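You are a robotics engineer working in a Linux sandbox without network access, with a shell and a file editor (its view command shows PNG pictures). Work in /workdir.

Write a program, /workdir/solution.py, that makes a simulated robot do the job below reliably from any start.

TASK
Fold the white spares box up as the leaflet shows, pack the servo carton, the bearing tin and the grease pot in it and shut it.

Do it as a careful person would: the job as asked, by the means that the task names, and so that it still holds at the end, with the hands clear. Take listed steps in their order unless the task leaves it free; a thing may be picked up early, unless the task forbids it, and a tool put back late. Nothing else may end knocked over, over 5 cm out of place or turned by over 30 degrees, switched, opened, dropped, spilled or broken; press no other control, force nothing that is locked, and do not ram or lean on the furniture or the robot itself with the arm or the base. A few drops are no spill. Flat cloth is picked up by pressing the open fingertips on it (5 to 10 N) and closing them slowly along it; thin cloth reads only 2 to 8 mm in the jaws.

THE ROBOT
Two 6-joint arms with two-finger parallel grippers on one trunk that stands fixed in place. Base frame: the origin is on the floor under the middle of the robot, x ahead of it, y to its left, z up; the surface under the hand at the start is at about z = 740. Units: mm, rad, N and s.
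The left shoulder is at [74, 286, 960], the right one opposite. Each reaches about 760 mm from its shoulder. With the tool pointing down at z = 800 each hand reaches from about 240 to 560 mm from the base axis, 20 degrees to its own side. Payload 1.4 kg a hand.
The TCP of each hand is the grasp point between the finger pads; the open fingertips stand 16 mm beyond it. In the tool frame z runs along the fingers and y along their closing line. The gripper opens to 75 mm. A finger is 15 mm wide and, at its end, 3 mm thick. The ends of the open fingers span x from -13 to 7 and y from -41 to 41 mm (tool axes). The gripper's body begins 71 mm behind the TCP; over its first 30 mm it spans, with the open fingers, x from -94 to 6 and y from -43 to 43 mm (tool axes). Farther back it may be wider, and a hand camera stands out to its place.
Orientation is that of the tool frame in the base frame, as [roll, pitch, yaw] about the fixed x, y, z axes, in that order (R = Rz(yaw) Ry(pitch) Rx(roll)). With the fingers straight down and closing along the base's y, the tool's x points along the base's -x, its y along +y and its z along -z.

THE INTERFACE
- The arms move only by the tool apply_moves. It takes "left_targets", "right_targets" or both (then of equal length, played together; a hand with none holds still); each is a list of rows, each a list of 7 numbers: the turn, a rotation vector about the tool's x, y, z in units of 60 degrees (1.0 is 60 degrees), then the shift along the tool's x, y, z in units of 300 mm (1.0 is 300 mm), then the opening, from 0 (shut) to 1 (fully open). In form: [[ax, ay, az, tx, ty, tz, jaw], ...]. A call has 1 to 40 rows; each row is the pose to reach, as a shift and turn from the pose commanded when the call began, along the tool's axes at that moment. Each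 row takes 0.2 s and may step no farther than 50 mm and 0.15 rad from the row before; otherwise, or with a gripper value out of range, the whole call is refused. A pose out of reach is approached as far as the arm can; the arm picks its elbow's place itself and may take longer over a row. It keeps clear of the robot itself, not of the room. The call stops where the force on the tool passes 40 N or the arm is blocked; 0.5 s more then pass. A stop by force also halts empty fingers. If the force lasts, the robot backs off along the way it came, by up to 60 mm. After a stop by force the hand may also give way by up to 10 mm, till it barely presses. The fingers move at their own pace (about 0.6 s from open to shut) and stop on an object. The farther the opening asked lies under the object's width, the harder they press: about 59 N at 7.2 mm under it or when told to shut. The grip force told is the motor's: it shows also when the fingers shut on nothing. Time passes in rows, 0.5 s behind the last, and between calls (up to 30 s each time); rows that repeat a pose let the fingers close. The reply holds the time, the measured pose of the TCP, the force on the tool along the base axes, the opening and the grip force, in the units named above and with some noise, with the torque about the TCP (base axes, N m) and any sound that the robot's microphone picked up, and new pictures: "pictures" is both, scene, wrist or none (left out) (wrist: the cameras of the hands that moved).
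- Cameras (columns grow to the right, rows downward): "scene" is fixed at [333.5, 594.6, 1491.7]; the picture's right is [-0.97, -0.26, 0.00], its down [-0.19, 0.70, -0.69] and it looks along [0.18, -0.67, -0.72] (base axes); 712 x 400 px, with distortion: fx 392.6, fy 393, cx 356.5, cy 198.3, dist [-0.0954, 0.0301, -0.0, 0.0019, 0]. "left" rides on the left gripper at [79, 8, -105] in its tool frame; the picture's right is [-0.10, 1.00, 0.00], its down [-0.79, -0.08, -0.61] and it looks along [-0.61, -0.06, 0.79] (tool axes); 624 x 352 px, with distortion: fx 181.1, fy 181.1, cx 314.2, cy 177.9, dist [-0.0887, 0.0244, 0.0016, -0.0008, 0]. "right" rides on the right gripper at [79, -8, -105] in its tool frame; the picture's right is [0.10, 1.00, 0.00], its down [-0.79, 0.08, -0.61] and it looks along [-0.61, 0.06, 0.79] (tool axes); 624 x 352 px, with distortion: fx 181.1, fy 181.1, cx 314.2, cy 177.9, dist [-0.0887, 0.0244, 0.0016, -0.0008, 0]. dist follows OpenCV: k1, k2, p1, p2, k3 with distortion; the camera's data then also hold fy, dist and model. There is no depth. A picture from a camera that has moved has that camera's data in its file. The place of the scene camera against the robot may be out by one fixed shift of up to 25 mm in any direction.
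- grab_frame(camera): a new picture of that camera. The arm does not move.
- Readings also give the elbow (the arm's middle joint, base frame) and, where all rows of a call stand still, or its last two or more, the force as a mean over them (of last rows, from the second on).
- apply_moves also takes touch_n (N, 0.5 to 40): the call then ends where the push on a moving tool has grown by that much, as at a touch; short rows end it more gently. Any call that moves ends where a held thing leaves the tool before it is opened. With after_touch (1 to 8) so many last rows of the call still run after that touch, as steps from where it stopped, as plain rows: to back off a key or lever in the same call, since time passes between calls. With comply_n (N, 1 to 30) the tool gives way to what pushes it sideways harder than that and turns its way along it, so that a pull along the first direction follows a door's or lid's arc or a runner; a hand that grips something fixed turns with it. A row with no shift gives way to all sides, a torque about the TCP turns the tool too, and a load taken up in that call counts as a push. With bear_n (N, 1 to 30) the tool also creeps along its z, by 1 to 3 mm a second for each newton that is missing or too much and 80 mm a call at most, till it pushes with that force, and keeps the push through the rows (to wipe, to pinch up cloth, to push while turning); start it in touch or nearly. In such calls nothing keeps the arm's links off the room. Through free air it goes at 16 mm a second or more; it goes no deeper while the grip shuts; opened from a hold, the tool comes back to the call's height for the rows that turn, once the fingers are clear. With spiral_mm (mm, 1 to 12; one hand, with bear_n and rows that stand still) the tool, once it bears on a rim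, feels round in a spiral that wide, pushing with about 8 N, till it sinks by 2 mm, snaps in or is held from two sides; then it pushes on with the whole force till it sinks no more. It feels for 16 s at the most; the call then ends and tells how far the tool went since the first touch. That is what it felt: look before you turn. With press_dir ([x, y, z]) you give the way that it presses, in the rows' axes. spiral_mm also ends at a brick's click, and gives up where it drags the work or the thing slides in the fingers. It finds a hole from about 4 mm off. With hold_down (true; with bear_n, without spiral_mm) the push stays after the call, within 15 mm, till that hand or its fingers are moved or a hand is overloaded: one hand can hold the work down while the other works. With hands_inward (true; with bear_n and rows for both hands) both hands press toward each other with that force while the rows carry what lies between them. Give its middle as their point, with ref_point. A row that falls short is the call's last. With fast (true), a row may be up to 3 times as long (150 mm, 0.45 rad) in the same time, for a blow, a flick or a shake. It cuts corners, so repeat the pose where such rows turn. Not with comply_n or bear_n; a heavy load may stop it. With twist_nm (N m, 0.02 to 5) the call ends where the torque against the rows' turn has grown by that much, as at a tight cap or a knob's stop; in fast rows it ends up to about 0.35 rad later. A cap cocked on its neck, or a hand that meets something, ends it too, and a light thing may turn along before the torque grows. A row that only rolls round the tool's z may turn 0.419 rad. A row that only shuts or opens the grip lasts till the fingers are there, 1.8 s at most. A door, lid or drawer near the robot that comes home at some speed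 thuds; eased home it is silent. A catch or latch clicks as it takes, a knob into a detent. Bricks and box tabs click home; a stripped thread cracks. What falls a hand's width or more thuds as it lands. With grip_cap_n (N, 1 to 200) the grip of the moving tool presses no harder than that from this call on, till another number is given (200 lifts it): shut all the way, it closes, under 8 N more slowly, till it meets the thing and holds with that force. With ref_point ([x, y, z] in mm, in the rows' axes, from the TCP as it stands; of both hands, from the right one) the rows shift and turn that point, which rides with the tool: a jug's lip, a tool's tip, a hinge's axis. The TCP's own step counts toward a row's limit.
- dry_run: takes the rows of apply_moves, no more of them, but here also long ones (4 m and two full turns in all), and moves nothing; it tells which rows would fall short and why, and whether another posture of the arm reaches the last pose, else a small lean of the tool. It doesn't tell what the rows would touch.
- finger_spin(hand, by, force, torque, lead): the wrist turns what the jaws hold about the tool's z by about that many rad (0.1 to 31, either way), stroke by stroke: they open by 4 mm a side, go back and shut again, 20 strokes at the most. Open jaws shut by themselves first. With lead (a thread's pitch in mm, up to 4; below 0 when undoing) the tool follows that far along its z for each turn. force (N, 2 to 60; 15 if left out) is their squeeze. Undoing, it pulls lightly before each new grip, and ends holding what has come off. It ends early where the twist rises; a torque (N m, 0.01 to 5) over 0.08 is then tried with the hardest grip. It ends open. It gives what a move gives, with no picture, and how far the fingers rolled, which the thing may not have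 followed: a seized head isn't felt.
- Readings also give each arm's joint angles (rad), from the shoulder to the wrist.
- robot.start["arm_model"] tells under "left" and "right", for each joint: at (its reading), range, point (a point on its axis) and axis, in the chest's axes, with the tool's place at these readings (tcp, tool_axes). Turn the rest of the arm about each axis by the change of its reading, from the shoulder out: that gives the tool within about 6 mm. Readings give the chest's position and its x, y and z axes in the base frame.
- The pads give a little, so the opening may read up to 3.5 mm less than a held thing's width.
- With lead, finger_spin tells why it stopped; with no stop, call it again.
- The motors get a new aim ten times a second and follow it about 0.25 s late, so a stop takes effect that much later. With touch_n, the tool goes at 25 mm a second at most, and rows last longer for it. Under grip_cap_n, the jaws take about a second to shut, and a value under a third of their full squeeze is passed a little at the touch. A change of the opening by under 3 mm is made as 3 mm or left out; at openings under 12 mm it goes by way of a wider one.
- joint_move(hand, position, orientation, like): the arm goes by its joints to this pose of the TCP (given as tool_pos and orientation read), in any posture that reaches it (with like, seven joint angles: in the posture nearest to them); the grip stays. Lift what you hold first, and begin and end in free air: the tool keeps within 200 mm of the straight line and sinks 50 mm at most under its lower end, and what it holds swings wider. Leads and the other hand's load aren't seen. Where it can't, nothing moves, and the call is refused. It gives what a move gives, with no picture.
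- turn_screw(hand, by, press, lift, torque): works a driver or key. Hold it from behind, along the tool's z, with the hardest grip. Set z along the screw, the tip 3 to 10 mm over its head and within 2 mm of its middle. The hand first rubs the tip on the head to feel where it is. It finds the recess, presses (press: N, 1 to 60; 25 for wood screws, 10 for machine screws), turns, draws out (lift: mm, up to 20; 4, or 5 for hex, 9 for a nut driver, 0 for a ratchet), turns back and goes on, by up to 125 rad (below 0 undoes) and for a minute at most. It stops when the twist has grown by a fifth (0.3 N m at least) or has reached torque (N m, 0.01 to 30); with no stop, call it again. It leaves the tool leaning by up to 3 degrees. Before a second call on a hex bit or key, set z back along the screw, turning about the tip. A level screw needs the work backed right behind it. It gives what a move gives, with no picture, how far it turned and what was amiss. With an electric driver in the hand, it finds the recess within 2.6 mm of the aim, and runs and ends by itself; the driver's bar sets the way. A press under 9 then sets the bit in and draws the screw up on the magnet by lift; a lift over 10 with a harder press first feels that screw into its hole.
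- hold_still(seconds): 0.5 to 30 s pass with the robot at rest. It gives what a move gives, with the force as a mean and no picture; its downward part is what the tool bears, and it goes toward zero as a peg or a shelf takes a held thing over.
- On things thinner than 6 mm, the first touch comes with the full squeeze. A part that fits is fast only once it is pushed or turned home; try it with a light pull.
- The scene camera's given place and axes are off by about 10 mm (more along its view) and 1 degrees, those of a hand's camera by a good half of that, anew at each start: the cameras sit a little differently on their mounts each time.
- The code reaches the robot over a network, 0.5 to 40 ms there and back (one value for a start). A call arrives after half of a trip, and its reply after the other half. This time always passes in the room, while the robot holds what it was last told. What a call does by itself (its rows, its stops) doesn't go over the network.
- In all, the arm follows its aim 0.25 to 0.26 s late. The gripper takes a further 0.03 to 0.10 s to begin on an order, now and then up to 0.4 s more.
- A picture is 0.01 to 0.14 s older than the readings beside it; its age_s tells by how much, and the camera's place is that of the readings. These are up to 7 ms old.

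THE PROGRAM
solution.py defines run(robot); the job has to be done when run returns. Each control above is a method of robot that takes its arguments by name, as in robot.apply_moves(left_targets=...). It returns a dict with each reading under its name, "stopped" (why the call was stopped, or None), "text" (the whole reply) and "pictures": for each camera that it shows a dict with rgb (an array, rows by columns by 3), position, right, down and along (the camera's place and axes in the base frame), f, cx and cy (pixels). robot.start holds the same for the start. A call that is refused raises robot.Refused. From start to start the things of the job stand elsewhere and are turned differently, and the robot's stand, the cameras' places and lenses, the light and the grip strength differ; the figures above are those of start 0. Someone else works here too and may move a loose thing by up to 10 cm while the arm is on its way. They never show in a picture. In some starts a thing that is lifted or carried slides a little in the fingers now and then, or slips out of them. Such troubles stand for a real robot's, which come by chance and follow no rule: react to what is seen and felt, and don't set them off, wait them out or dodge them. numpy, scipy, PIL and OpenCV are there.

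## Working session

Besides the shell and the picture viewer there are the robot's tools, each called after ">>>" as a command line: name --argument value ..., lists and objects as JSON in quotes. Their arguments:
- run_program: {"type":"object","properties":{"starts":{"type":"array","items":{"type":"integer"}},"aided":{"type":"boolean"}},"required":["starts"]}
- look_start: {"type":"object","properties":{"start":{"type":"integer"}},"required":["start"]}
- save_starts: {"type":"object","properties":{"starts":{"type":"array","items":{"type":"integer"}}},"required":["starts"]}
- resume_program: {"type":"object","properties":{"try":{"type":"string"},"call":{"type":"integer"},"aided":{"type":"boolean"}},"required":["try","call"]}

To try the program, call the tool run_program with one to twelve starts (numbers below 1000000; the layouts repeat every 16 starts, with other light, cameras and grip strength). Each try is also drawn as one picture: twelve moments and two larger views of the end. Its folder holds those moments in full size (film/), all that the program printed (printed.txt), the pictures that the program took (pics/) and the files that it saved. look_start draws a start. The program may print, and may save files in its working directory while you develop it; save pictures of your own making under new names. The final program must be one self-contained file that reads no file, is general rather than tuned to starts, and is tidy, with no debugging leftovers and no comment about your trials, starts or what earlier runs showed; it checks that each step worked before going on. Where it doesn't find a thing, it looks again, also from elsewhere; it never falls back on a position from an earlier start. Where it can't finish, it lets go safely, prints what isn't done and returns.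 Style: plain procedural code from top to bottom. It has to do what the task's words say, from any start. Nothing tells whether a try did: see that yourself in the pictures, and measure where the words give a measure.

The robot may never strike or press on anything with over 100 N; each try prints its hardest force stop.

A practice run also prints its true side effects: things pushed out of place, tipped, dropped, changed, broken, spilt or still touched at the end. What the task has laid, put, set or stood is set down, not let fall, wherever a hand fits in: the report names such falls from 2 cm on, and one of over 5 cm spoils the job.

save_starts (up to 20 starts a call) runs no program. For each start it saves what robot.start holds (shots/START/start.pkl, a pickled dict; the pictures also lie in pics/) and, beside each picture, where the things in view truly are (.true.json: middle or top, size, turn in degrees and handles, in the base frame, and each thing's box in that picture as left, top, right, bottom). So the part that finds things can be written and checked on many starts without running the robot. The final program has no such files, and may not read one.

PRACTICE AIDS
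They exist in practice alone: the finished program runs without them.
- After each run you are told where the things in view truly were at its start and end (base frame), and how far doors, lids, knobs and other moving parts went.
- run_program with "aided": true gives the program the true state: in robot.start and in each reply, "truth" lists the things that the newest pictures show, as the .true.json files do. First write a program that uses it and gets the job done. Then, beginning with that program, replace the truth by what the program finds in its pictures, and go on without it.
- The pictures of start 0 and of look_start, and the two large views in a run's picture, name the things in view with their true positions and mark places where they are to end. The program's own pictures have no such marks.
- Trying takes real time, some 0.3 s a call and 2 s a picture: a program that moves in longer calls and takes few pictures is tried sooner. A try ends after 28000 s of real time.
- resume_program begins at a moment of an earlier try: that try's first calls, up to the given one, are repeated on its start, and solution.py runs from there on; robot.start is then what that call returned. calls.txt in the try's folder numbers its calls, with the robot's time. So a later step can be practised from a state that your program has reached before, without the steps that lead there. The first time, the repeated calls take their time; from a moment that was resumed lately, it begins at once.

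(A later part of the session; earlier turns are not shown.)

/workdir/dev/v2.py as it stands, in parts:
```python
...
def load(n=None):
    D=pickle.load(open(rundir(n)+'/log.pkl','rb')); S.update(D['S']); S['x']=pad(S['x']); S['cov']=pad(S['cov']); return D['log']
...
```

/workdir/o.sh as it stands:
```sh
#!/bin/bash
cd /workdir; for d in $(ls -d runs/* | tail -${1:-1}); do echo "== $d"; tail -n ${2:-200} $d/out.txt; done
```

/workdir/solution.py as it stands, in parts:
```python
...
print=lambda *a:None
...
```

>>> run_program --starts '[0,2,3,6,8]' --aided true

```text
start 0: the program ran to its end; ended at 245 s after 156 calls; force stops 0; side effects: none; picture: runs/050_start0/film.png
truly, at the start (base frame, mm): white spares box middle [419.0, -33.0, 741.0], turned 28.0 degrees; servo carton middle [520.0, -328.0, 750.0], turned 93.0 degrees; white spares box inside top [418.0, -31.0, 743.0], turned 28.0 degrees; bearing tin middle [435.0, -281.0, 749.0], turned -64.0 degrees; grease pot middle [580.0, -243.0, 750.0], turned -107.0 degrees; white spares box left back ear middle [269.0, -1.0, 741.0], turned to 0.0 degrees (shut 90.0, open 0.0); white spares box left lid wing middle [231.0, 90.0, 741.0], turned to 0.0 degrees (shut 90.0, open 0.0); white spares box back wall middle [372.0, 55.0, 741.0], turned to -0.0 degrees (shut 90.0, open 0.0); white spares box lid middle [326.0, 138.0, 741.0], turned to -0.0 degrees (shut 90.0, open 0.0); white spares box left front ear middle [364.0, -177.0, 741.0], turned to -0.0 degrees (shut 90.0, open 0.0); white spares box left side middle [316.0, -89.0, 741.0], turned to 0.0 degrees (shut 90.0, open 0.0); white spares box lid flap middle [284.0, 217.0, 741.0], turned to 0.0 degrees (shut 90.0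, open 0.0); white spares box right lid wing middle [418.0, 191.0, 741.0], turned to 0.0 degrees (shut 90.0, open 0.0); white spares box right back ear middle [475.0, 110.0, 741.0], turned to 0.0 degrees (shut 90.0, open 0.0); white spares box wall top middle [480.0, -146.0, 741.0], turned to -0.0 degrees (shut 90.0, open 0.0); white spares box inner wall middle [494.0, -171.0, 741.0], turned to -0.0 degrees (shut 90.0, open 0.0)
truly, at the end (base frame, mm): white spares box middle [391.0, 11.0, 741.0], turned 22.0 degrees; servo carton middle [468.0, -452.0, 750.0], turned 78.0 degrees; white spares box inside top [390.0, 12.0, 743.0], turned 22.0 degrees; bearing tin middle [432.0, -341.0, 749.0], turned -73.0 degrees; grease pot middle [505.0, -404.0, 750.0], turned -126.0 degrees; white spares box inner wall middle [449.0, -135.0, 742.0], turned to 0.1 degrees (shut 90.0, open 0.0); white spares box lid middle [319.0, 191.0, 742.0], turned to -0.1 degrees (shut 90.0, open 0.0); white spares box wall top middle [438.0, -109.0, 742.0], turned to -0.1 degrees (shut 90.0, open 0.0); white spares box back wall middle [354.0, 104.0, 742.0], turned to 0.0 degrees (shut 90.0, open 0.0); white spares box right back ear middle [442.0, 138.0, 767.0], turned to -0.6 degrees (shut 90.0, open 0.0); white spares box front wall middle [428.0, -82.0, 742.0], turned to 0.0 degrees (shut 90.0, open 0.0); white spares box right front ear middle [516.0, -47.0, 767.0], turned to -0.6 degrees (shut 90.0, open 0.0); white spares box left back ear middle [262.0, 66.0, 767.0], turned to -10.5 degrees (shut 90.0, open 0.0); white spares box left front ear middle [336.0, -118.0, 767.0], turned to -10.5 degrees (shut 90.0, open 0.0); white spares box right lid wing middle [416.0, 234.0, 742.0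], turned to 0.1 degrees (shut 90.0, open 0.0); white spares box left lid wing middle [219.0, 155.0, 742.0], turned to 0.1 degrees (shut 90.0, open 0.0)
truly, parts that move: white spares box left back ear turns from 90 (shut) to 0 (open) degrees: 0 at the start, -25.1 to 0.2 on the way, -10.5 at the end; white spares box left lid wing turns from 90 (shut) to 0 (open) degrees: 0 at the start, 0 to 0.1 on the way, 0.1 at the end; white spares box back wall turns from 90 (shut) to 0 (open) degrees: -0 at the start, -0 to 0.1 on the way, 0 at the end; white spares box lid turns from 90 (shut) to 0 (open) degrees: -0 at the start, -0.1 to -0 on the way, -0.1 at the end; white spares box left front ear turns from 90 (shut) to 0 (open) degrees: -0 at the start, -25.2 to 0.1 on the way, -10.5 at the end; white spares box left side turns from 90 (shut) to 0 (open) degrees: 0 at the start, 0 to 145.3 on the way, 85.9 at the end; white spares box lid flap turns from 90 (shut) to 0 (open) degrees: 0 at the start, 0 to 0.1 on the way, 0.1 at the end; white spares box right lid wing turns from 90 (shut) to 0 (open) degrees: 0 at the start, 0 to 0.1 on the way, 0.1 at the end

start 2: the program ran to its end; ended at 53 s after 44 calls; force stops 0; side effects: none; picture: runs/050_start2/film.png
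truly, at the start (base frame, mm): white spares box middle [468.0, 12.0, 741.0], turned -21.0 degrees; servo carton middle [484.0, -246.0, 750.0], turned -7.0 degrees; white spares box inside top [468.0, 13.0, 743.0], turned -21.0 degrees; bearing tin middle [387.0, -313.0, 749.0], turned 52.0 degrees; grease pot middle [383.0, -173.0, 750.0], turned -117.0 degrees; white spares box inner wall middle [413.0, -135.0, 741.0], turned to -0.0 degrees (shut 90.0, open 0.0); white spares box wall top middle [423.0, -109.0, 741.0], turned to -0.0 degrees (shut 90.0, open 0.0); white spares box left side middle [358.0, 53.0, 741.0], turned to 0.0 degrees (shut 90.0, open 0.0); white spares box front wall middle [433.0, -82.0, 741.0], turned to -0.0 degrees (shut 90.0, open 0.0); white spares box left front ear middle [323.0, -41.0, 741.0], turned to -0.0 degrees (shut 90.0, open 0.0); white spares box left back ear middle [393.0, 146.0, 741.0], turned to 0.0 degrees (shut 90.0, open 0.0); white spares box right front ear middle [542.0, -123.0, 741.0], turned to -0.0 degrees (shut 90.0, open 0.0); white spares box back wall middle [503.0, 105.0, 741.0], turned to -0.0 degrees (shut 90.0, open 0.0); white spares box left lid wing middle [438.0, 234.0, 741.0], turned to 0.0 degrees (shut 90.0, open 0.0); white spares box right side middle [578.0, -29.0, 741.0], turned to 0.0 degrees (shut 90.0, open 0.0); white spares box lid middle [536.0, 194.0, 741.0], turned to 0.0 degrees (shut 90.0, open 0.0)
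truly, at the end (base frame, mm): white spares box middle [428.0, 33.0, 742.0], turned 6.0 degrees; servo carton middle [519.0, -298.0, 750.0], turned 1.0 degrees; white spares box inside top [427.0, 35.0, 743.0], turned 6.0 degrees; bearing tin middle [387.0, -313.0, 749.0], turned 52.0 degrees; grease pot middle [461.0, -346.0, 750.0], turned -147.0 degrees; white spares box lid middle [408.0, 227.0, 741.0], turned to 0.0 degrees (shut 90.0, open 0.0); white spares box front wall middle [438.0, -66.0, 742.0], turned to -0.0 degrees (shut 90.0, open 0.0); white spares box left front ear middle [321.0, -78.0, 742.0], turned to 0.0 degrees (shut 90.0, open 0.0); white spares box wall top middle [441.0, -95.0, 742.0], turned to -0.1 degrees (shut 90.0, open 0.0); white spares box left lid wing middle [302.0, 219.0, 742.0], turned to 0.3 degrees (shut 90.0, open 0.0); white spares box back wall middle [418.0, 133.0, 742.0], turned to 0.0 degrees (shut 90.0, open 0.0); white spares box inner wall middle [443.0, -123.0, 741.0], turned to 0.1 degrees (shut 90.0, open 0.0); white spares box lid flap middle [399.0, 316.0, 742.0], turned to 0.4 degrees (shut 90.0, open 0.0); white spares box left back ear middle [301.0, 120.0, 742.0], turned to 0.1 degrees (shut 90.0, open 0.0); white spares box left side middle [311.0, 22.0, 742.0], turned to 0.1 degrees (shut 90.0, open 0.0); white spares box right lid wing middle [514.0, 241.0, 742.0], turned to 0.2 degrees (shut 90.0, open 0.0)
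truly, parts that move: white spares box inner wall turns from 90 (shut) to 0 (open) degrees: -0 at the start, -0 to 0.2 on the way, 0.1 at the end; white spares box wall top turns from 90 (shut) to 0 (open) degrees: -0 at the start, -0.1 to -0 on the way, -0.1 at the end; white spares box left side turns from 90 (shut) to 0 (open) degrees: 0 at the start, 0 to 0.1 on the way, 0.1 at the end; white spares box front wall turns from 90 (shut) to 0 (open) degrees: -0 at the start, -0 to -0 on the way, -0 at the end; white spares box left front ear turns from 90 (shut) to 0 (open) degrees: -0 at the start, -0 to -0 on the way, 0 at the end; white spares box left back ear turns from 90 (shut) to 0 (open) degrees: 0 at the start, 0 to 0.1 on the way, 0.1 at the end; white spares box right front ear turns from 90 (shut) to 0 (open) degrees: -0 at the start, -0 to -0 on the way, 0 at the end; white spares box back wall turns from 90 (shut) to 0 (open) degrees: -0 at the start, -0 to -0 on the way, 0 at the end

start 3: the program ran to its end; ended at 155 s after 120 calls; force stops 1, the hardest at 40 N; side effects: spares box is still touched; picture: runs/050_start3/film.png
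truly, at the start (base frame, mm): white spares box middle [337.0, 188.0, 741.0], turned -174.0 degrees; servo carton middle [273.0, -190.0, 750.0], turned -175.0 degrees; white spares box inside top [337.0, 186.0, 743.0], turned -174.0 degrees; bearing tin middle [467.0, -204.0, 749.0], turned 70.0 degrees; grease pot middle [190.0, -85.0, 750.0], turned 11.0 degrees; white spares box lid flap middle [369.0, -94.0, 741.0], turned to 0.0 degrees (shut 90.0, open 0.0); white spares box right lid wing middle [253.0, -20.0, 741.0], turned to 0.0 degrees (shut 90.0, open 0.0); white spares box lid middle [358.0, -5.0, 741.0], turned to 0.0 degrees (shut 90.0, open 0.0); white spares box back wall middle [348.0, 89.0, 741.0], turned to -0.0 degrees (shut 90.0, open 0.0); white spares box right side middle [220.0, 175.0, 741.0], turned to 0.0 degrees (shut 90.0, open 0.0); white spares box right back ear middle [231.0, 76.0, 741.0], turned to 0.0 degrees (shut 90.0, open 0.0); white spares box front wall middle [325.0, 287.0, 741.0], turned to -0.0 degrees (shut 90.0, open 0.0); white spares box right front ear middle [209.0, 274.0, 741.0], turned to -0.0 degrees (shut 90.0, open 0.0); white spares box left side middle [453.0, 201.0, 741.0], turned to 0.0 degrees (shut 90.0, open 0.0); white spares box left lid wing middle [464.0, 4.0, 741.0], turned to 0.0 degrees (shut 90.0, open 0.0); white spares box wall top middle [322.0, 316.0, 741.0], turned to -0.0 degrees (shut 90.0, open 0.0)
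truly, at the end (base frame, mm): white spares box middle [330.0, -30.0, 741.0], turned 161.0 degrees; servo carton middle [403.0, -378.0, 750.0], turned 167.0 degrees; white spares box inside top [330.0, -32.0, 743.0], turned 161.0 degrees; bearing tin middle [534.0, -279.0, 749.0], turned 59.0 degrees; white spares box left side middle [440.0, -68.0, 748.0], turned to 15.7 degrees (shut 90.0, open 0.0); white spares box left back ear middle [408.0, -162.0, 748.0], turned to 0.0 degrees (shut 90.0, open 0.0); white spares box left front ear middle [473.0, 26.0, 748.0], turned to -0.7 degrees (shut 90.0, open 0.0); white spares box back wall middle [298.0, -124.0, 741.0], turned to 0.0 degrees (shut 90.0, open 0.0); white spares box front wall middle [363.0, 64.0, 742.0], turned to 0.0 degrees (shut 90.0, open 0.0); white spares box wall top middle [372.0, 91.0, 742.0], turned to -0.1 degrees (shut 90.0, open 0.0); white spares box left lid wing middle [366.0, -251.0, 742.0], turned to 0.2 degrees (shut 90.0, open 0.0); white spares box inner wall middle [382.0, 118.0, 742.0], turned to 0.1 degrees (shut 90.0, open 0.0); white spares box lid middle [267.0, -214.0, 741.0], turned to -0.0 degrees (shut 90.0, open 0.0); white spares box right side middle [220.0, 8.0, 742.0], turned to 0.1 degrees (shut 90.0, open 0.0); leaflet middle [622.0, 115.0, 873.0], turned -91.0 degrees; white spares box right back ear middle [187.0, -86.0, 742.0], turned to 0.3 degrees (shut 90.0, open 0.0)
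truly, parts that move: white spares box lid flap turns from 90 (shut) to 0 (open) degrees: 0 at the start, 0 to 0.2 on the way, 0.2 at the end; white spares box right lid wing turns from 90 (shut) to 0 (open) degrees: 0 at the start, 0 to 0.3 on the way, 0.3 at the end; white spares box lid turns from 90 (shut) to 0 (open) degrees: 0 at the start, -0.1 to 0 on the way, -0 at the end; white spares box back wall turns from 90 (shut) to 0 (open) degrees: -0 at the start, -0 to 0.1 on the way, 0 at the end; white spares box right side turns from 90 (shut) to 0 (open) degrees: 0 at the start, 0 to 0.1 on the way, 0.1 at the end; white spares box right back ear turns from 90 (shut) to 0 (open) degrees: 0 at the start, 0 to 0.3 on the way, 0.3 at the end; white spares box front wall turns from 90 (shut) to 0 (open) degrees: -0 at the start, -0.1 to 0.4 on the way, 0 at the end; white spares box right front ear turns from 90 (shut) to 0 (open) degrees: -0 at the start, -0 to 0.2 on the way, 0.2 at the end

start 6: the program ran to its end; ended at 109 s after 64 calls; force stops 1, the hardest at 40 N; side effects: none; picture: runs/050_start6/film.png
truly, at the start (base frame, mm): white spares box middle [469.0, 227.0, 741.0], turned 27.0 degrees; servo carton middle [378.0, -34.0, 750.0], turned 97.0 degrees; white spares box inside top [469.0, 229.0, 743.0], turned 27.0 degrees; bearing tin middle [579.0, -124.0, 749.0], turned -90.0 degrees; grease pot middle [514.0, -204.0, 750.0], turned -162.0 degrees; white spares box left side middle [365.0, 175.0, 741.0], turned to 0.0 degrees (shut 90.0, open 0.0); white spares box left back ear middle [320.0, 264.0, 741.0], turned to 0.0 degrees (shut 90.0, open 0.0); white spares box left front ear middle [410.0, 85.0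, 741.0], turned to -0.0 degrees (shut 90.0, open 0.0); white spares box left lid wing middle [286.0, 356.0, 741.0], turned to 0.0 degrees (shut 90.0, open 0.0); white spares box back wall middle [425.0, 316.0, 741.0], turned to -0.0 degrees (shut 90.0, open 0.0); white spares box front wall middle [514.0, 138.0, 741.0], turned to -0.0 degrees (shut 90.0, open 0.0); white spares box wall top middle [527.0, 112.0, 741.0], turned to -0.0 degrees (shut 90.0, open 0.0); white spares box inner wall middle [540.0, 87.0, 741.0], turned to -0.0 degrees (shut 90.0, open 0.0); white spares box lid middle [382.0, 401.0, 741.0], turned to 0.0 degrees (shut 90.0, open 0.0); white spares box right side middle [574.0, 280.0, 741.0], turned to 0.0 degrees (shut 90.0, open 0.0); white spares box right back ear middle [529.0, 368.0, 741.0], turned to 0.0 degrees (shut 90.0, open 0.0)
truly, at the end (base frame, mm): white spares box middle [393.0, 64.0, 742.0], turned 21.0 degrees; servo carton middle [371.0, -310.0, 750.0], turned -3.0 degrees; white spares box inside top [392.0, 65.0, 743.0], turned 21.0 degrees; bearing tin middle [456.0, -311.0, 749.0], turned -109.0 degrees; grease pot middle [531.0, -263.0, 750.0], turned -167.0 degrees; white spares box left front ear middle [318.0, -71.0, 742.0], turned to 0.0 degrees (shut 90.0, open 0.0); white spares box lid middle [325.0, 246.0, 742.0], turned to 0.0 degrees (shut 90.0, open 0.0); white spares box wall top middle [438.0, -57.0, 742.0], turned to -0.1 degrees (shut 90.0, open 0.0); white spares box front wall middle [428.0, -30.0, 742.0], turned to -0.0 degrees (shut 90.0, open 0.0); white spares box back wall middle [358.0, 157.0, 742.0], turned to -0.0 degrees (shut 90.0, open 0.0); white spares box inner wall middle [448.0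, -83.0, 741.0], turned to 0.1 degrees (shut 90.0, open 0.0); white spares box right lid wing middle [423.0, 286.0, 742.0], turned to 0.2 degrees (shut 90.0, open 0.0); white spares box right back ear middle [468.0, 198.0, 742.0], turned to 0.1 degrees (shut 90.0, open 0.0); white spares box left side middle [283.0, 23.0, 742.0], turned to 0.1 degrees (shut 90.0, open 0.0); white spares box lid flap middle [293.0, 330.0, 742.0], turned to 0.4 degrees (shut 90.0, open 0.0); white spares box left lid wing middle [224.0, 211.0, 742.0], turned to 0.4 degrees (shut 90.0, open 0.0)
truly, parts that move: white spares box left side turns from 90 (shut) to 0 (open) degrees: 0 at the start, 0 to 0.1 on the way, 0.1 at the end; white spares box left back ear turns from 90 (shut) to 0 (open) degrees: 0 at the start, 0 to 0.3 on the way, 0.3 at the end; white spares box left front ear turns from 90 (shut) to 0 (open) degrees: -0 at the start, -0 to -0 on the way, 0 at the end; white spares box left lid wing turns from 90 (shut) to 0 (open) degrees: 0 at the start, 0 to 0.4 on the way, 0.4 at the end; white spares box back wall turns from 90 (shut) to 0 (open) degrees: -0 at the start, -0 to -0 on the way, -0 at the end; white spares box front wall turns from 90 (shut) to 0 (open) degrees: -0 at the start, -0.1 to -0 on the way, -0 at the end; white spares box wall top turns from 90 (shut) to 0 (open) degrees: -0 at the start, -0.1 to -0 on the way, -0.1 at the end; white spares box inner wall turns from 90 (shut) to 0 (open) degrees: -0 at the start, -0 to 0.1 on the way, 0.1 at the end

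start 8: the program ran to its end; ended at 257 s after 178 calls; force stops 1, the hardest at 40 N; side effects: none; picture: runs/050_start8/film.png
truly, at the start (base frame, mm): white spares box middle [400.0, 97.0, 741.0], turned 35.0 degrees; servo carton middle [304.0, -236.0, 750.0], turned -103.0 degrees; white spares box inside top [399.0, 98.0, 743.0], turned 35.0 degrees; bearing tin middle [241.0, -132.0, 749.0], turned -80.0 degrees; grease pot middle [447.0, -189.0, 750.0], turned 170.0 degrees; white spares box left side middle [304.0, 30.0, 741.0], turned to 0.0 degrees (shut 90.0, open 0.0); white spares box left back ear middle [247.0, 112.0, 741.0], turned to 0.0 degrees (shut 90.0, open 0.0); white spares box left front ear middle [361.0, -52.0, 741.0], turned to -0.0 degrees (shut 90.0, open 0.0); white spares box back wall middle [343.0, 179.0, 741.0], turned to -0.0 degrees (shut 90.0, open 0.0); white spares box left lid wing middle [200.0, 198.0, 741.0], turned to 0.0 degrees (shut 90.0, open 0.0); white spares box front wall middle [457.0, 15.0, 741.0], turned to -0.0 degrees (shut 90.0, open 0.0); white spares box wall top middle [473.0, -9.0, 741.0], turned to -0.0 degrees (shut 90.0, open 0.0); white spares box lid middle [289.0, 256.0, 741.0], turned to -0.0 degrees (shut 90.0, open 0.0); white spares box inner wall middle [489.0, -32.0, 741.0], turned to -0.0 degrees (shut 90.0, open 0.0); white spares box right side middle [496.0, 163.0, 741.0], turned to -0.0 degrees (shut 90.0, open 0.0); white spares box right back ear middle [440.0, 245.0, 741.0], turned to 0.0 degrees (shut 90.0, open 0.0)
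truly, at the end (base frame, mm): white spares box middle [401.0, 39.0, 741.0], turned 22.0 degrees; servo carton middle [327.0, -324.0, 750.0], turned 174.0 degrees; white spares box inside top [400.0, 40.0, 743.0], turned 22.0 degrees; bearing tin middle [485.0, -319.0, 749.0], turned -127.0 degrees; grease pot middle [415.0, -319.0, 750.0], turned 151.0 degrees; white spares box inner wall middle [460.0, -107.0, 742.0], turned to 0.1 degrees (shut 90.0, open 0.0); white spares box lid middle [328.0, 219.0, 742.0], turned to -0.1 degrees (shut 90.0, open 0.0); white spares box back wall middle [363.0, 131.0, 742.0], turned to 0.1 degrees (shut 90.0, open 0.0); white spares box wall top middle [449.0, -80.0, 742.0], turned to -0.1 degrees (shut 90.0, open 0.0); white spares box right back ear middle [456.0, 168.0, 766.0], turned to -5.5 degrees (shut 90.0, open 0.0); white spares box front wall middle [439.0, -54.0, 742.0], turned to 0.0 degrees (shut 90.0, open 0.0); white spares box right front ear middle [531.0, -16.0, 766.0], turned to -5.5 degrees (shut 90.0, open 0.0); white spares box left back ear middle [273.0, 94.0, 767.0], turned to -7.5 degrees (shut 90.0, open 0.0); white spares box left front ear middle [348.0, -90.0, 767.0], turned to -7.5 degrees (shut 90.0, open 0.0); white spares box right lid wing middle [425.0, 262.0, 742.0], turned to 0.1 degrees (shut 90.0, open 0.0); white spares box left lid wing middle [228.0, 182.0, 742.0], turned to 0.3 degrees (shut 90.0, open 0.0)
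truly, parts that move: white spares box left side turns from 90 (shut) to 0 (open) degrees: 0 at the start, 0 to 143.6 on the way, 84.8 at the end; white spares box left back ear turns from 90 (shut) to 0 (open) degrees: 0 at the start, -20.3 to 0.2 on the way, -7.5 at the end; white spares box left front ear turns from 90 (shut) to 0 (open) degrees: -0 at the start, -20.4 to 0.1 on the way, -7.5 at the end; white spares box back wall turns from 90 (shut) to 0 (open) degrees: -0 at the start, -0 to 0.1 on the way, 0.1 at the end; white spares box left lid wing turns from 90 (shut) to 0 (open) degrees: 0 at the start, 0 to 0.3 on the way, 0.3 at the end; white spares box front wall turns from 90 (shut) to 0 (open) degrees: -0 at the start, -0.1 to 0.2 on the way, 0 at the end; white spares box wall top turns from 90 (shut) to 0 (open) degrees: -0 at the start, -0.1 to -0 on the way, -0.1 at the end; white spares box lid turns from 90 (shut) to 0 (open) degrees: -0 at the start, -0.1 to -0 on the way, -0.1 at the end
```

```bash
cd /workdir; ./o.sh 5 | cut -c1-170 | grep -v '^  aim'
```

```text
== runs/050_start0
  measure s True False 288 344 427,-30,28
plan 203,652 ['385,30,20', '385,30,20', '385,-60,0', '420,-10,-80']
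  measure l True True 225 236 410,-38,29
  measure r True True 282 316 423,-31,30
  measure l False False 143 162 419,-22,30
  measure r False False 153 174 423,-19,30
gauge 4,14,2 at 423,-19,30
  seen grease pot 588,-226 err -4,-3  e1.8
  seen bearing tin 445,-267 err -3,-2  e0.8
  seen servo carton 532,-311 err -3,-1 3 e2.9
  seen bearing tin 449,-267 err 1,-1  e0.3
  grasp bearing tin 46.9 2.2 -3,-2,-2
  seen grease pot 579,-223 err -12,-1  e0.3
  grasp grease pot 36.4 3.1 -2,-2,-1
  seen grease pot 519,-388 err -3,-2  e2.3
  seen bearing tin 445,-326 err -2,0  e0.9
  seen servo carton 485,-438 err -3,-2 0 e2.1
  measure l False False 218 230 423,-19,30
  measure r False False 265 288 424,-20,30
  measure l False False 229 236 394,21,23
  measure r False False 253 265 393,22,23
  measure l False False 168 191 392,22,23
  measure l False False 144 153 392,23,24
  measure l False False 123 144 391,22,23
  measure l False False 108 118 391,23,23
  measure r False False 224 239 391,23,23
  measure r False False 154 171 393,25,24
  measure r False False 141 149 393,25,24
  measure r False False 176 184 392,24,24
gauge 0,15,2 at 392,24,24
OBS t91 466/510 err -1,0,0  | box=392,9,22,0
CK ready 61
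  shut w67.5 in-15.2 F2,-1,20 | box=393,9,22,0
  up w54.9 | box=392,9,22,0 S+=15
OBS t110 447/508 err 0,2,1  | box=391,8,21,0
  touch 55,7 off 5.7 | box=394,12,22,0 S+=18
OBS t157 473/594 err -1,1,0  | BE+=-1 FE+=-1 S+=82
CK fold up side wall 1 103
CK slide the box back 103
  shut w67.5 in-12.3 F-5,1,31 | box=393,11,22,0
  up w26.6 | box=391,11,22,0
OBS t177 426/590 err 0,1,0  | 
  shut w65.5 in-13.8 F-7,0,30 | box=390,11,22,0
  up w58.8 | S-=41
OBS t197 456/593 err 0,0,0  | S-=17
  touch 48,4 off -0.2 | S-=15
OBS t244 507/802 err 0,1,0 FE-+10 BE-+10 | BE-=-10 FE-=-10 S-=86
CK fold up side wall -1 156
END wall 445 cpu 20 clock 244 B=0 BE+=0 BE-=-10 flap=0 F=0 FE+=0 FE-=-10 I=0 lid=0 S+=81 S-=85 T=0 W+=0 W-=0
== runs/050_start2
  measure s True False 332 344 459,19,-20
plan 290,716 ['390,30,20', '390,30,20', '390,-60,0', '420,-10,-80']
  measure l True True 283 296 460,9,-19
  measure r True True 225 244 460,12,-20
  measure l False False 201 208 459,11,-20
  measure r False False 185 202 460,13,-20
gauge -8,1,1 at 460,13,-20
  seen grease pot 375,-175 err -3,-2  e2.3
  seen bearing tin 381,-311 err -4,2  e0.4
  seen servo carton 477,-245 err -4,0 1 e2.2
  seen servo carton 478,-246 err -3,-2 0 e1.7
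  grasp servo carton 41.7 -0.1 -3,-2,-4
  seen grease pot 372,-174 err -6,0  e0.5
  grasp grease pot 37.1 0.2 -7,1,-4
  seen grease pot 453,-343 err -7,2  e1.3
  seen bearing tin 381,-311 err -5,2  e0.4
  seen servo carton 513,-297 err -4,-1 0 e2.2
  measure l False False 288 300 460,13,-20
  measure r False False 218 234 460,13,-20
  measure l False False 35 246 398,33,20
  measure l True False 273 277 419,38,7
  measure r False False 252 264 420,40,7
EXC Refused('row 1 steps farther than a row can; nothing moved') [('job', 1866), ('get_ready', 1761), ('settle_blank', 1138), ('drag_blank', 1120), ('travel', 390), ('pla
at exc | box=428,33,6,0
END wall 96 cpu 5 clock 52 B=0 BE+=0 BE-=0 flap=0 F=0 FE+=0 FE-=0 I=0 lid=0 S+=0 S-=0 T=0 W+=0 W-=0
== runs/050_start3
  measure s True False 337 344 342,183,-174
plan 191,524 ['346,-30,160', '384,-30,160', '384,60,180', '419,10,260']
  measure l True True 279 293 323,192,-174
  measure r True True 268 276 326,191,-174
  measure l False False 145 145 322,189,-173
  measure r False False 156 158 322,193,-174
gauge -15,5,0 at 322,193,-174
  seen bearing tin 453,-204 err -2,-6  e0.5
  seen grease pot 178,-83 err 1,-2  e0.7
  seen servo carton 262,-186 err 1,-1 0 e1.0
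  seen bearing tin 451,-203 err -3,-4  e0.2
  grasp bearing tin 46.4 -0.2 -4,0,-4
  seen servo carton 258,-187 err -3,-1 0 e0.9
  grasp servo carton 41.4 3.4 0,0,-1
  seen grease pot 180,-83 err 3,-2  e4.1
  grasp grease pot 36.9 3.3 -1,-2,-1
  seen grease pot 456,-333 err -2,-3  e1.5
  seen bearing tin 519,-276 err -3,-3  e0.5
  seen servo carton 392,-375 err 0,-3 -2 e1.7
  measure l False False 232 241 323,193,-174
  measure r False False 265 273 323,192,-174
  measure l False False 271 271 343,-5,-198
  measure r False False 235 251 343,-3,-198
!! stopped stopped in row 5 (left hand): the force on the tool passed its limit at 40 N (the readings
TROUBLE a move ended early: stopped in row 5 (left hand): the force on the tool passed its limit at 40 N (the readings [('drag_blank', 1121), ('move', 372)] | box=355,-8,
  measure l False False 272 277 343,-3,-198
  measure r False False 228 236 344,-2,-198
  measure l False False 267 270 343,-21,-199
  measure r False False 240 257 344,-21,-199
  measure l False False 225 241 344,-22,-199
  measure l False False 144 153 345,-22,-199
  measure l False False 144 144 344,-21,-199
  measure l False False 173 187 344,-21,-199
  measure r False False 184 196 342,-22,-199
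  measure r False False 149 158 342,-23,-199
  measure r False False 148 156 341,-24,-199
  measure r False False 129 133 341,-24,-199
gauge -14,3,0 at 341,-24,-199
OBS t126 487/527 err -1,-1,0  | box=355,-27,161,0
CK ready 90
  shut w63.8 in-14.4 F3,-1,22 | box=356,-27,161,0
  up w49.0 | box=352,-26,161,0 S-=21
!! right hand o row 4 (row 4: the arm would meet the other arm; short by 8.0 mm and 0.017 rad)
TROUBLE a move ended early: row 4 (row 4: the arm would meet the other arm; short by 8.0 mm and 0.017 rad) [('fold_side', 1386), ('nip', 1323)] | box=352,-27,161,0 S-=16
!! left hand ou row 3 (row 3: the arm would meet the other arm; short by 17.0 mm and 0.0 rad)
!! right hand o row 2 (row 2: the arm would meet the other arm; short by 10.0 mm and 0.0 rad)
!! right hand o row 2 (row 2: the arm would meet the other arm; short by 34.0 mm and 0.017 rad)
!! left hand ou row 1 (row 1: the arm would meet the other arm; short by 47.0 mm and 0.035 rad)
EXC Trouble('a move ended early: row 1 (row 1: the arm would meet the other arm; short by 47.0 mm and 0.035 rad)') [('job', 1866), ('fold_body', 1769), ('persist', 1029),
at exc | box=330,-30,161,0
END wall 273 cpu 11 clock 154 B=0 BE+=0 BE-=0 flap=0 F=0 FE+=0 FE-=0 I=0 lid=0 S+=0 S-=15 T=0 W+=0 W-=0
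== runs/050_start6
  measure s True False 253 268 455,204,27
plan 235,596 ['385,30,20', '385,30,20', '385,-60,0', '420,-10,-80']
  measure l True True 234 250 480,210,26
  measure r True True 282 295 484,221,27
  measure l False False 155 155 481,223,27
  measure r False False 154 158 482,227,27
gauge 13,0,0 at 482,227,27
  seen grease pot 520,-212 err -5,-7  e1.8
  seen bearing tin 583,-133 err -8,-8  e0.6
  seen servo carton 386,-45 err -5,-11 0 e2.3
  seen grease pot 524,-210 err -2,-5  e0.9
  grasp grease pot 37.2 5.0 -1,-2,1
  seen bearing tin 591,-126 err 0,-2  e0.2
!! stopped stopped in row 5 (right hand): the force on the tool passed its limit at 40 N (the reading
TROUBLE a move ended early: stopped in row 5 (right hand): the force on the tool passed its limit at 40 N (the reading [('put_aside', 1254), ('carry_part', 1215)] | box=4
  seen grease pot 537,-268 err -6,-4  e1.5
  seen bearing tin 582,-133 err -9,-8  e0.7
  seen servo carton 386,-45 err -4,-11 0 e2.4
  seen bearing tin 591,-126 err 0,-1  e0.3
  grasp bearing tin 46.8 6.5 0,-1,2
  seen servo carton 383,-30 err -7,4 0 e1.4
  grasp servo carton 41.7 5.7 -1,2,2
  seen grease pot 536,-266 err -7,-3  e1.4
  seen bearing tin 463,-316 err -4,-5  e0.6
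  seen servo carton 381,-316 err -2,-6 0 e1.5
  measure l False False 194 211 482,227,27
  measure r False False 279 300 482,228,27
  measure l False False 243 249 401,60,20
  measure r False False 259 266 402,61,21
EXC Refused('row 1 steps farther than a row can; nothing moved') [('job', 1866), ('get_ready', 1761), ('settle_blank', 1138), ('drag_blank', 1120), ('travel', 390), ('pla
at exc | box=393,64,21,0
END wall 190 cpu 29 clock 108 B=0 BE+=0 BE-=0 flap=0 F=0 FE+=0 FE-=0 I=0 lid=0 S+=0 S-=0 T=0 W+=0 W-=0
== runs/050_start8
  measure s True False 333 344 405,93,35
plan 166,640 ['385,30,20', '385,30,20', '385,-60,0', '420,-10,-80']
  measure l True True 219 229 388,93,35
  measure r True True 251 267 386,94,35
  measure l False False 148 162 379,98,35
  measure r False False 160 175 382,103,36
gauge -18,6,1 at 382,103,36
  seen grease pot 435,-188 err 3,-5  e0.5
  seen bearing tin 230,-129 err 4,-2  e1.0
  seen servo carton 296,-232 err 6,-1 1 e0.6
  seen servo carton 298,-227 err 9,4 1 e0.4
  grasp servo carton 41.6 4.3 -3,-1,0
  seen grease pot 438,-183 err 5,0  e1.0
  grasp grease pot 37.4 1.0 -3,-2,-3
!! stopped stopped in row 12 (right hand): the force on the tool passed its limit at 40 N (the readin
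TROUBLE a move ended early: stopped in row 12 (right hand): the force on the tool passed its limit at 40 N (the readin [('put_aside', 1254), ('carry_part', 1223)] | box=4
  seen grease pot 405,-316 err 3,-3  e1.7
  seen bearing tin 231,-129 err 6,-2  e0.8
  seen servo carton 321,-328 err 7,-9 0 e0.5
  seen bearing tin 230,-123 err 4,4  e0.7
  grasp bearing tin 46.2 5.2 -3,1,1
  seen grease pot 396,-318 err -5,-5  e1.2
  seen bearing tin 464,-316 err -7,-4  e0.4
  seen servo carton 321,-328 err 8,-9 0 e0.8
  measure l False False 216 218 383,102,35
  measure r False False 258 271 384,103,36
  measure l False False 229 239 385,43,23
  measure r False False 259 271 385,42,23
  measure l False False 181 193 384,43,23
  measure l False False 148 157 385,44,23
  measure l False False 134 149 384,45,22
  measure l False False 133 148 384,45,22
  measure r False False 224 234 383,45,22
  measure r False False 147 153 384,45,22
  measure r False False 137 144 383,45,23
  measure r False False 163 181 383,44,23
gauge -18,7,1 at 383,44,23
OBS t126 476/513 err -1,-1,0  | box=401,37,22,0
CK ready 94
  shut w64.6 in-14.5 F1,-1,19 | 
  up w54.2 | box=399,37,22,0 S+=16
OBS t145 461/508 err -1,0,1  | box=399,36,21,0
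  touch 48,0 off -0.4 | box=400,38,22,0 S+=18
OBS t190 503/597 err -1,0,0 BE++5 FE++5 | BE+=-6 FE+=-6 S+=84
CK fold up side wall 1 136
CK slide the box back 136
  shut w62.2 in-9.5 F-3,1,23 | box=397,36,22,0
  up w54.7 | S-=43
OBS t211 497/595 err 1,1,1 BE++5 FE++5 | box=400,38,22,0 S-=17
  touch 48,4 off -0.1 | box=401,39,22,0 S+=78
OBS t257 496/807 err 0,0,1 FE-+7 BE++5 S++3 BE-+7 FE++5 | BE-=-8 FE-=-8 S-=85
CK fold up side wall -1 178
END wall 478 cpu 18 clock 257 B=0 BE+=-5 BE-=-7 flap=0 F=0 FE+=-5 FE-=-7 I=0 lid=0 S+=78 S-=84 T=0 W+=0 W-=0
```

```bash
cd /workdir; cat dev/mv.py | head -30; python - <<'EOF'
import pickle,numpy as np
for r in ('050_start3','050_start6','050_start8'):
    L=pickle.load(open('runs/%s/log.pkl'%r,'rb'))['log']
    for i,e in enumerate(L):
        rp=e.get('reply',{})
        if rp.get('stopped'):
            print(r,i,rp['stopped']); print({k:v for k,v in rp.items() if 'force' in k or 'joint' in k or 'pos' in k}); print(list(rp))
L=pickle.load(open('runs/050_start0/log.pkl','rb'))['log']
for i,e in enumerate(L[:45]):
    rp=e.get('reply',{})
    if e['tag']=='clear' and rp: print(i,e['kind'],rp['right_tool_pos'],rp['right_opening'],[(t['name'][:5],t['centre']) for t in rp.get('truth',[]) if 'white' not in t['name'] and 'leaf' not in t['name']])
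EOF
```

```text
# mv.py RUN first last : per move: each hand's place in the box frame, aim, force, sent-read gap
import sys
from view import *
exec(open('/workdir/dev/job.py').read())
exec(open('/workdir/dev/dbg.py').read().split('def run(')[0].replace('def note','def _note'))
L=load(None if sys.argv[1]=='-' else sys.argv[1]); M=[e for e in L if e['kind']=='move']
for i,e in list(enumerate(M))[int(sys.argv[2]):int(sys.argv[3]) if len(sys.argv)>3 else None]:
    S['x']=e['x']; r=S['reply']=e['reply']; A=plan_frame()[1]; o='%d %s t%.0f'%(i,e['tag'],r['clock'])
    for h in HANDS:
        if h+'_tool_pos' not in r: continue
        q=read_joints(h); t,T=forward(h,true_joints(h,q))[:2]; a=forward(h,true_joints(h,e['aim'][h]))[0]
        o+=' | %s %s aim%s F%s gap%.0f j%.0f'%(h[0],np.round(in_box(t)).astype(int),np.round(in_box(a)).astype(int),np.round(r[h+'_force']@A).astype(int),np.linalg.norm(e['sent'][h][0]-read_pose(h,r)[0]),r[h+'_opening'])
    print(o,{k:round(v) for k,v in tangles(r.get('truth')).items() if abs(v)>1.5} if 'a' in sys.argv[4:] else '',r.get('sound',''),r['stopped'] or '')
050_start3 57 stopped in row 5 (left hand): the force on the tool passed its limit at 40 N (the readings are from after the stop); the commanded pose is now the measured one
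{'left_tool_pos': [405.1, 131.5, 760.0], 'left_force': [-0.3, 0.4, 0.2], 'left_grip_force': 0.1, 'left_joint angles': [0.443, 0.787, 0.0, 1.632, 0.667, 1.539, -0.026], 'right_tool_pos': [345.2, -210.0, 759.3], 'right_force': [-0.1, -1.3, -0.3], 'right_grip_force': 41.9, 'right_joint angles': [0.318, 0.553, 0.0, 2.07, 0.475, 1.583, -0.033], "left joints allow a turn about the tool's z of": [2.094, -2.094], "right joints allow a turn about the tool's z of": [2.094, -2.094], 'chest position': [-0.0, -0.1, 959.9]}
['stopped', 'clock', 'left_tool_pos', 'left_orientation', 'left_force', 'left_torque', 'left_opening', 'left_grip_force', 'left_joint angles', 'left_elbow', 'right_tool_pos', 'right_orientation', 'right_force', 'right_torque', 'right_opening', 'right_grip_force', 'right_joint angles', 'right_elbow', "left joints allow a turn about the tool's z of", "right joints allow a turn about the tool's z of", 'chest position', 'chest axes', 'stops so far', 'stopped in row 5 (left hand)', 'truth']
050_start6 26 stopped in row 5 (right hand): the force on the tool passed its limit at 40 N (the readings are from after the stop); the commanded pose is now the measured one
{'left_tool_pos': [319.7, 336.2, 926.1], 'left_force': [0.3, 0.0, -0.3], 'left_grip_force': 0.1, 'left_joint angles': [-0.159, 0.171, 0.0, 1.859, 1.133, 1.555, 0.066], 'right_tool_pos': [576.8, -132.0, 755.8], 'right_force': [4.2, 1.2, 1.8], 'right_grip_force': 0.2, 'right_joint angles': [0.302, 1.279, 0.0, 0.681, 0.915, 1.534, 0.005], "right joints allow a turn about the tool's z of": [2.094, -2.094], 'chest position': [-0.1, 0.0, 959.8]}
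['stopped', 'clock', 'left_tool_pos', 'left_orientation', 'left_force', 'left_torque', 'left_opening', 'left_grip_force', 'left_joint angles', 'left_elbow', 'right_tool_pos', 'right_orientation', 'right_force', 'right_torque', 'right_opening', 'right_grip_force', 'right_joint angles', 'right_elbow', "right joints allow a turn about the tool's z of", 'chest position', 'chest axes', 'stops so far', 'stopped in row 5 (right hand)', 'truth']
050_start8 30 stopped in row 12 (right hand): the force on the tool passed its limit at 40 N (the readings are from after the stop); the commanded pose is now the measured one
{'left_tool_pos': [352.6, 335.3, 927.3], 'left_force': [-0.6, -0.6, 0.3], 'left_grip_force': 0.1, 'left_joint angles': [-0.152, 0.199, 0.0, 1.806, 1.058, 1.529, 0.052], 'right_tool_pos': [409.5, -321.3, 759.0], 'right_force': [-1.1, -0.2, 1.9], 'right_grip_force': 31.5, 'right_joint angles': [-0.059, 0.565, 0.0, 2.039, 0.307, 1.578, 0.016], "right joints allow a turn about the tool's z of": [2.094, -2.094], 'chest position': [-0.0, 0.0, 960.0]}
['stopped', 'clock', 'left_tool_pos', 'left_orientation', 'left_force', 'left_torque', 'left_opening', 'left_grip_force', 'left_joint angles', 'left_elbow', 'right_tool_pos', 'right_orientation', 'right_force', 'right_torque', 'right_opening', 'right_grip_force', 'right_joint angles', 'right_elbow', "right joints allow a turn about the tool's z of", 'chest position', 'chest axes', 'stops so far', 'stopped in row 12 (right hand)', 'truth']
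14 move [447.4, -57.0, 834.0] 74.9 [('servo', [520.0, -328.0, 750.0]), ('beari', [435.0, -281.0, 749.0]), ('greas', [580.0, -243.0, 750.0])]
15 move [408.5, -247.9, 946.5] 74.9 [('servo', [520.0, -328.0, 750.0]), ('beari', [435.0, -281.0, 749.0]), ('greas', [580.0, -243.0, 750.0])]Traceback (most recent call last):
  File "<stdin>", line 11, in <module>
KeyError: 'right_tool_pos'
```

```bash
cd /workdir; python - <<'EOF'
import pickle,numpy as np
for r,rng in (('050_start0',(14,45)),('050_start3',(55,59)),('050_start8',(26,33))):
  L=pickle.load(open('runs/%s/log.pkl'%r,'rb'))['log']
  for i,e in list(enumerate(L))[rng[0]:rng[1]]:
    rp=e.get('reply',{})
    if 'right_tool_pos' in rp and e['tag'] in('clear','drag'): print(i,rp['clock'],rp['right_tool_pos'],rp['right_opening'],rp['right_force'],[(t['name'][:5],t['centre']) for t in rp.get('truth',[]) if 'white' not in t['name'] and 'leaf' not in t['name']], [v for k,v in rp.items() if k.startswith('stopped in')])
L=pickle.load(open('runs/050_start3/log.pkl','rb'))['log']
for i,e in list(enumerate(L))[-12:]:
    rp=e.get('reply',{})
    if 'right_tool_pos' in rp: print(i,rp['clock'],rp['left_tool_pos'],rp['right_tool_pos'],[v for k,v in rp.items() if 'out of' in k])
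EOF
tail -22 runs/050_start3/calls.txt | cut -c1-200
```

```text
14 14.7 [447.4, -57.0, 834.0] 74.9 [-3.0, -2.3, -0.9] [('servo', [520.0, -328.0, 750.0]), ('beari', [435.0, -281.0, 749.0]), ('greas', [580.0, -243.0, 750.0])] []
15 16.4 [408.5, -247.9, 946.5] 74.9 [3.4, 0.5, 1.9] [('servo', [520.0, -328.0, 750.0]), ('beari', [435.0, -281.0, 749.0]), ('greas', [580.0, -243.0, 750.0])] []
17 19.2 [427.1, -284.3, 826.4] 74.9 [0.0, 1.1, 1.0] [('servo', [520.0, -328.0, 750.0]), ('beari', [435.0, -281.0, 749.0]), ('greas', [580.0, -243.0, 750.0])] []
19 20.9 [427.5, -284.4, 755.0] 70.0 [0.1, 1.2, 6.0] [('servo', [520.0, -328.0, 750.0]), ('beari', [435.0, -281.0, 749.0]), ('greas', [580.0, -243.0, 750.0])] []
20 22.6 [427.8, -285.3, 754.7] 46.9 [-1.0, 1.2, 3.2] [('servo', [520.0, -328.0, 750.0]), ('beari', [435.0, -284.0, 749.0]), ('greas', [580.0, -243.0, 750.0])] []
21 25.1 [425.1, -339.3, 754.5] 46.9 [-1.4, 0.9, 7.1] [('servo', [520.0, -328.0, 750.0]), ('beari', [432.0, -341.0, 750.0]), ('greas', [580.0, -243.0, 750.0])] []
22 26.2 [425.5, -335.6, 755.2] 57.7 [-0.5, 2.2, 5.2] [('servo', [520.0, -328.0, 750.0]), ('beari', [432.0, -341.0, 749.0]), ('greas', [580.0, -243.0, 750.0])] []
23 27.4 [430.8, -337.3, 811.9] 58.1 [1.4, 0.2, -1.5] [('servo', [520.0, -328.0, 750.0]), ('beari', [432.0, -341.0, 749.0]), ('greas', [580.0, -243.0, 750.0])] []
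24 34.2 [574.7, -247.1, 825.5] 74.9 [-4.4, -0.1, -0.3] [('servo', [520.0, -328.0, 750.0]), ('beari', [432.0, -341.0, 749.0]), ('greas', [580.0, -243.0, 750.0]), ('taped', [860.0, -370.0, 800.0])] []
26 37.4 [562.7, -245.9, 756.0] 60.9 [2.5, -0.1, 4.9] [('servo', [520.0, -328.0, 750.0]), ('beari', [432.0, -341.0, 749.0]), ('greas', [580.0, -243.0, 750.0])] []
27 39.2 [563.4, -247.6, 755.3] 36.4 [0.7, -0.5, 3.7] [('servo', [520.0, -328.0, 750.0]), ('beari', [432.0, -341.0, 749.0]), ('greas', [581.0, -246.0, 750.0])] []
28 42.6 [485.2, -398.1, 755.1] 36.0 [-1.2, -0.1, 6.4] [('servo', [468.0, -452.0, 750.0]), ('beari', [432.0, -341.0, 749.0]), ('greas', [505.0, -405.0, 750.0])] []
29 43.8 [486.1, -394.5, 755.7] 47.2 [1.1, 0.3, 5.0] [('servo', [468.0, -452.0, 750.0]), ('beari', [432.0, -341.0, 749.0]), ('greas', [505.0, -404.0, 750.0])] []
30 44.9 [490.1, -397.4, 810.1] 47.2 [-1.2, 0.7, -1.2] [('servo', [468.0, -452.0, 750.0]), ('beari', [432.0, -341.0, 749.0]), ('greas', [505.0, -404.0, 750.0])] []
31 46.7 [409.5, -245.6, 949.9] 74.9 [2.3, 0.2, -0.1] [('servo', [468.0, -452.0, 750.0]), ('beari', [432.0, -341.0, 749.0]), ('greas', [505.0, -404.0, 750.0])] []
33 48.7 [394.4, -147.9, 910.8] 74.9 [-1.0, -0.2, 0.7] [('servo', [468.0, -452.0, 750.0]), ('beari', [432.0, -341.0, 749.0]), ('greas', [505.0, -404.0, 750.0])] []
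38 50.3 [441.5, -199.6, 811.9] 0.0 [-3.1, -0.3, 0.9] [('servo', [468.0, -452.0, 750.0]), ('beari', [432.0, -341.0, 749.0]), ('greas', [505.0, -404.0, 750.0])] []
39 51.9 [440.7, -200.3, 759.5] 0.0 [0.7, 0.8, 10.5] [('servo', [468.0, -452.0, 750.0]), ('beari', [432.0, -341.0, 749.0]), ('greas', [505.0, -404.0, 750.0])] []
40 54.6 [389.0, -154.7, 759.5] 0.0 [4.0, -0.9, 7.9] [('servo', [468.0, -452.0, 750.0]), ('beari', [432.0, -341.0, 749.0]), ('greas', [505.0, -404.0, 750.0])] []
41 56.0 [379.7, -156.5, 815.9] 0.0 [-1.3, -1.0, -1.0] [('servo', [468.0, -452.0, 750.0]), ('beari', [432.0, -341.0, 749.0]), ('greas', [505.0, -404.0, 750.0])] []
42 57.4 [365.5, -100.8, 913.0] 74.9 [0.0, 1.3, -1.8] [('servo', [468.0, -452.0, 750.0]), ('beari', [432.0, -341.0, 749.0]), ('greas', [505.0, -404.0, 750.0])] []
56 76.2 [349.9, -208.9, 815.8] 0.0 [-0.1, -0.9, 0.7] [('servo', [403.0, -378.0, 750.0]), ('beari', [534.0, -279.0, 749.0]), ('greas', [469.0, -336.0, 750.0])] []
57 77.7 [345.2, -210.0, 759.3] 0.0 [-0.1, -1.3, -0.3] [('servo', [403.0, -378.0, 750.0]), ('beari', [534.0, -279.0, 749.0]), ('greas', [469.0, -336.0, 750.0])] ['the force on the tool passed its limit at 40 N (the readings are from after the stop); the commanded pose is now the measured one']
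26 35.1 [441.3, -190.3, 831.1] 74.6 [0.3, -0.3, 1.3] [('servo', [327.0, -324.0, 750.0]), ('beari', [241.0, -132.0, 749.0]), ('greas', [447.0, -189.0, 750.0])] []
28 36.9 [440.1, -187.1, 759.0] 60.5 [-0.8, 0.2, 4.3] [('servo', [327.0, -324.0, 750.0]), ('beari', [241.0, -132.0, 749.0]), ('greas', [447.0, -189.0, 750.0])] []
29 38.7 [441.4, -187.5, 758.9] 37.4 [-1.6, -1.0, 4.0] [('servo', [327.0, -324.0, 750.0]), ('beari', [241.0, -132.0, 749.0]), ('greas', [447.0, -192.0, 750.0])] []
30 41.7 [409.5, -321.3, 759.0] 37.4 [-1.1, -0.2, 1.9] [('servo', [327.0, -324.0, 750.0]), ('beari', [241.0, -132.0, 749.0]), ('greas', [415.0, -319.0, 750.0])] ['the force on the tool passed its limit at 40 N (the readings are from after the stop); the commanded pose is now the measured one']
117 142.7 [414.4, 108.4, 882.3] [440.7, -50.0, 778.5] []
118 143.9 [414.4, 107.7, 910.3] [440.7, -50.0, 778.5] ['row 3 (row 3: the arm would meet the other arm; short by 17.0 mm and 0.0 rad)']
119 146.5 [414.8, 107.9, 909.0] [440.6, -50.0, 778.5] []
120 147.7 [413.5, 108.5, 951.7] [440.6, -50.0, 778.5] []
121 148.8 [413.8, 108.6, 951.7] [443.9, -51.0, 782.4] []
122 149.8 [413.9, 108.5, 951.8] [433.8, -54.9, 783.1] ['row 2 (row 2: the arm would meet the other arm; short by 10.0 mm and 0.0 rad)']
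123 151.2 [413.9, 108.5, 951.9] [433.5, -53.7, 785.3] []
124 152.2 [414.0, 108.5, 952.0] [433.4, -53.8, 785.3] ['row 2 (row 2: the arm would meet the other arm; short by 34.0 mm and 0.017 rad)']
125 153.1 [414.1, 108.4, 951.8] [420.7, -66.3, 783.3] ['row 1 (row 1: the arm would meet the other arm; short by 47.0 mm and 0.035 rad)']
94 135.9 s apply_moves
95 136.9 s apply_moves
96 139.6 s apply_moves
97 141.4 s apply_moves
98 141.5 s grab_frame
99 141.5 s grab_frame
100 142.7 s apply_moves
101 143.9 s apply_moves
102 144.6 s joint_move
103 145.3 s joint_move
104 146.5 s apply_moves
105 147.7 s apply_moves
106 148.8 s apply_moves
107 149.8 s apply_moves
108 151.2 s apply_moves
109 152.2 s apply_moves
110 153.1 s apply_moves
111 153.9 s joint_move
112 154.6 s joint_move
113 154.6 s grab_frame
114 154.7 s grab_frame
115 154.7 s grab_frame
```

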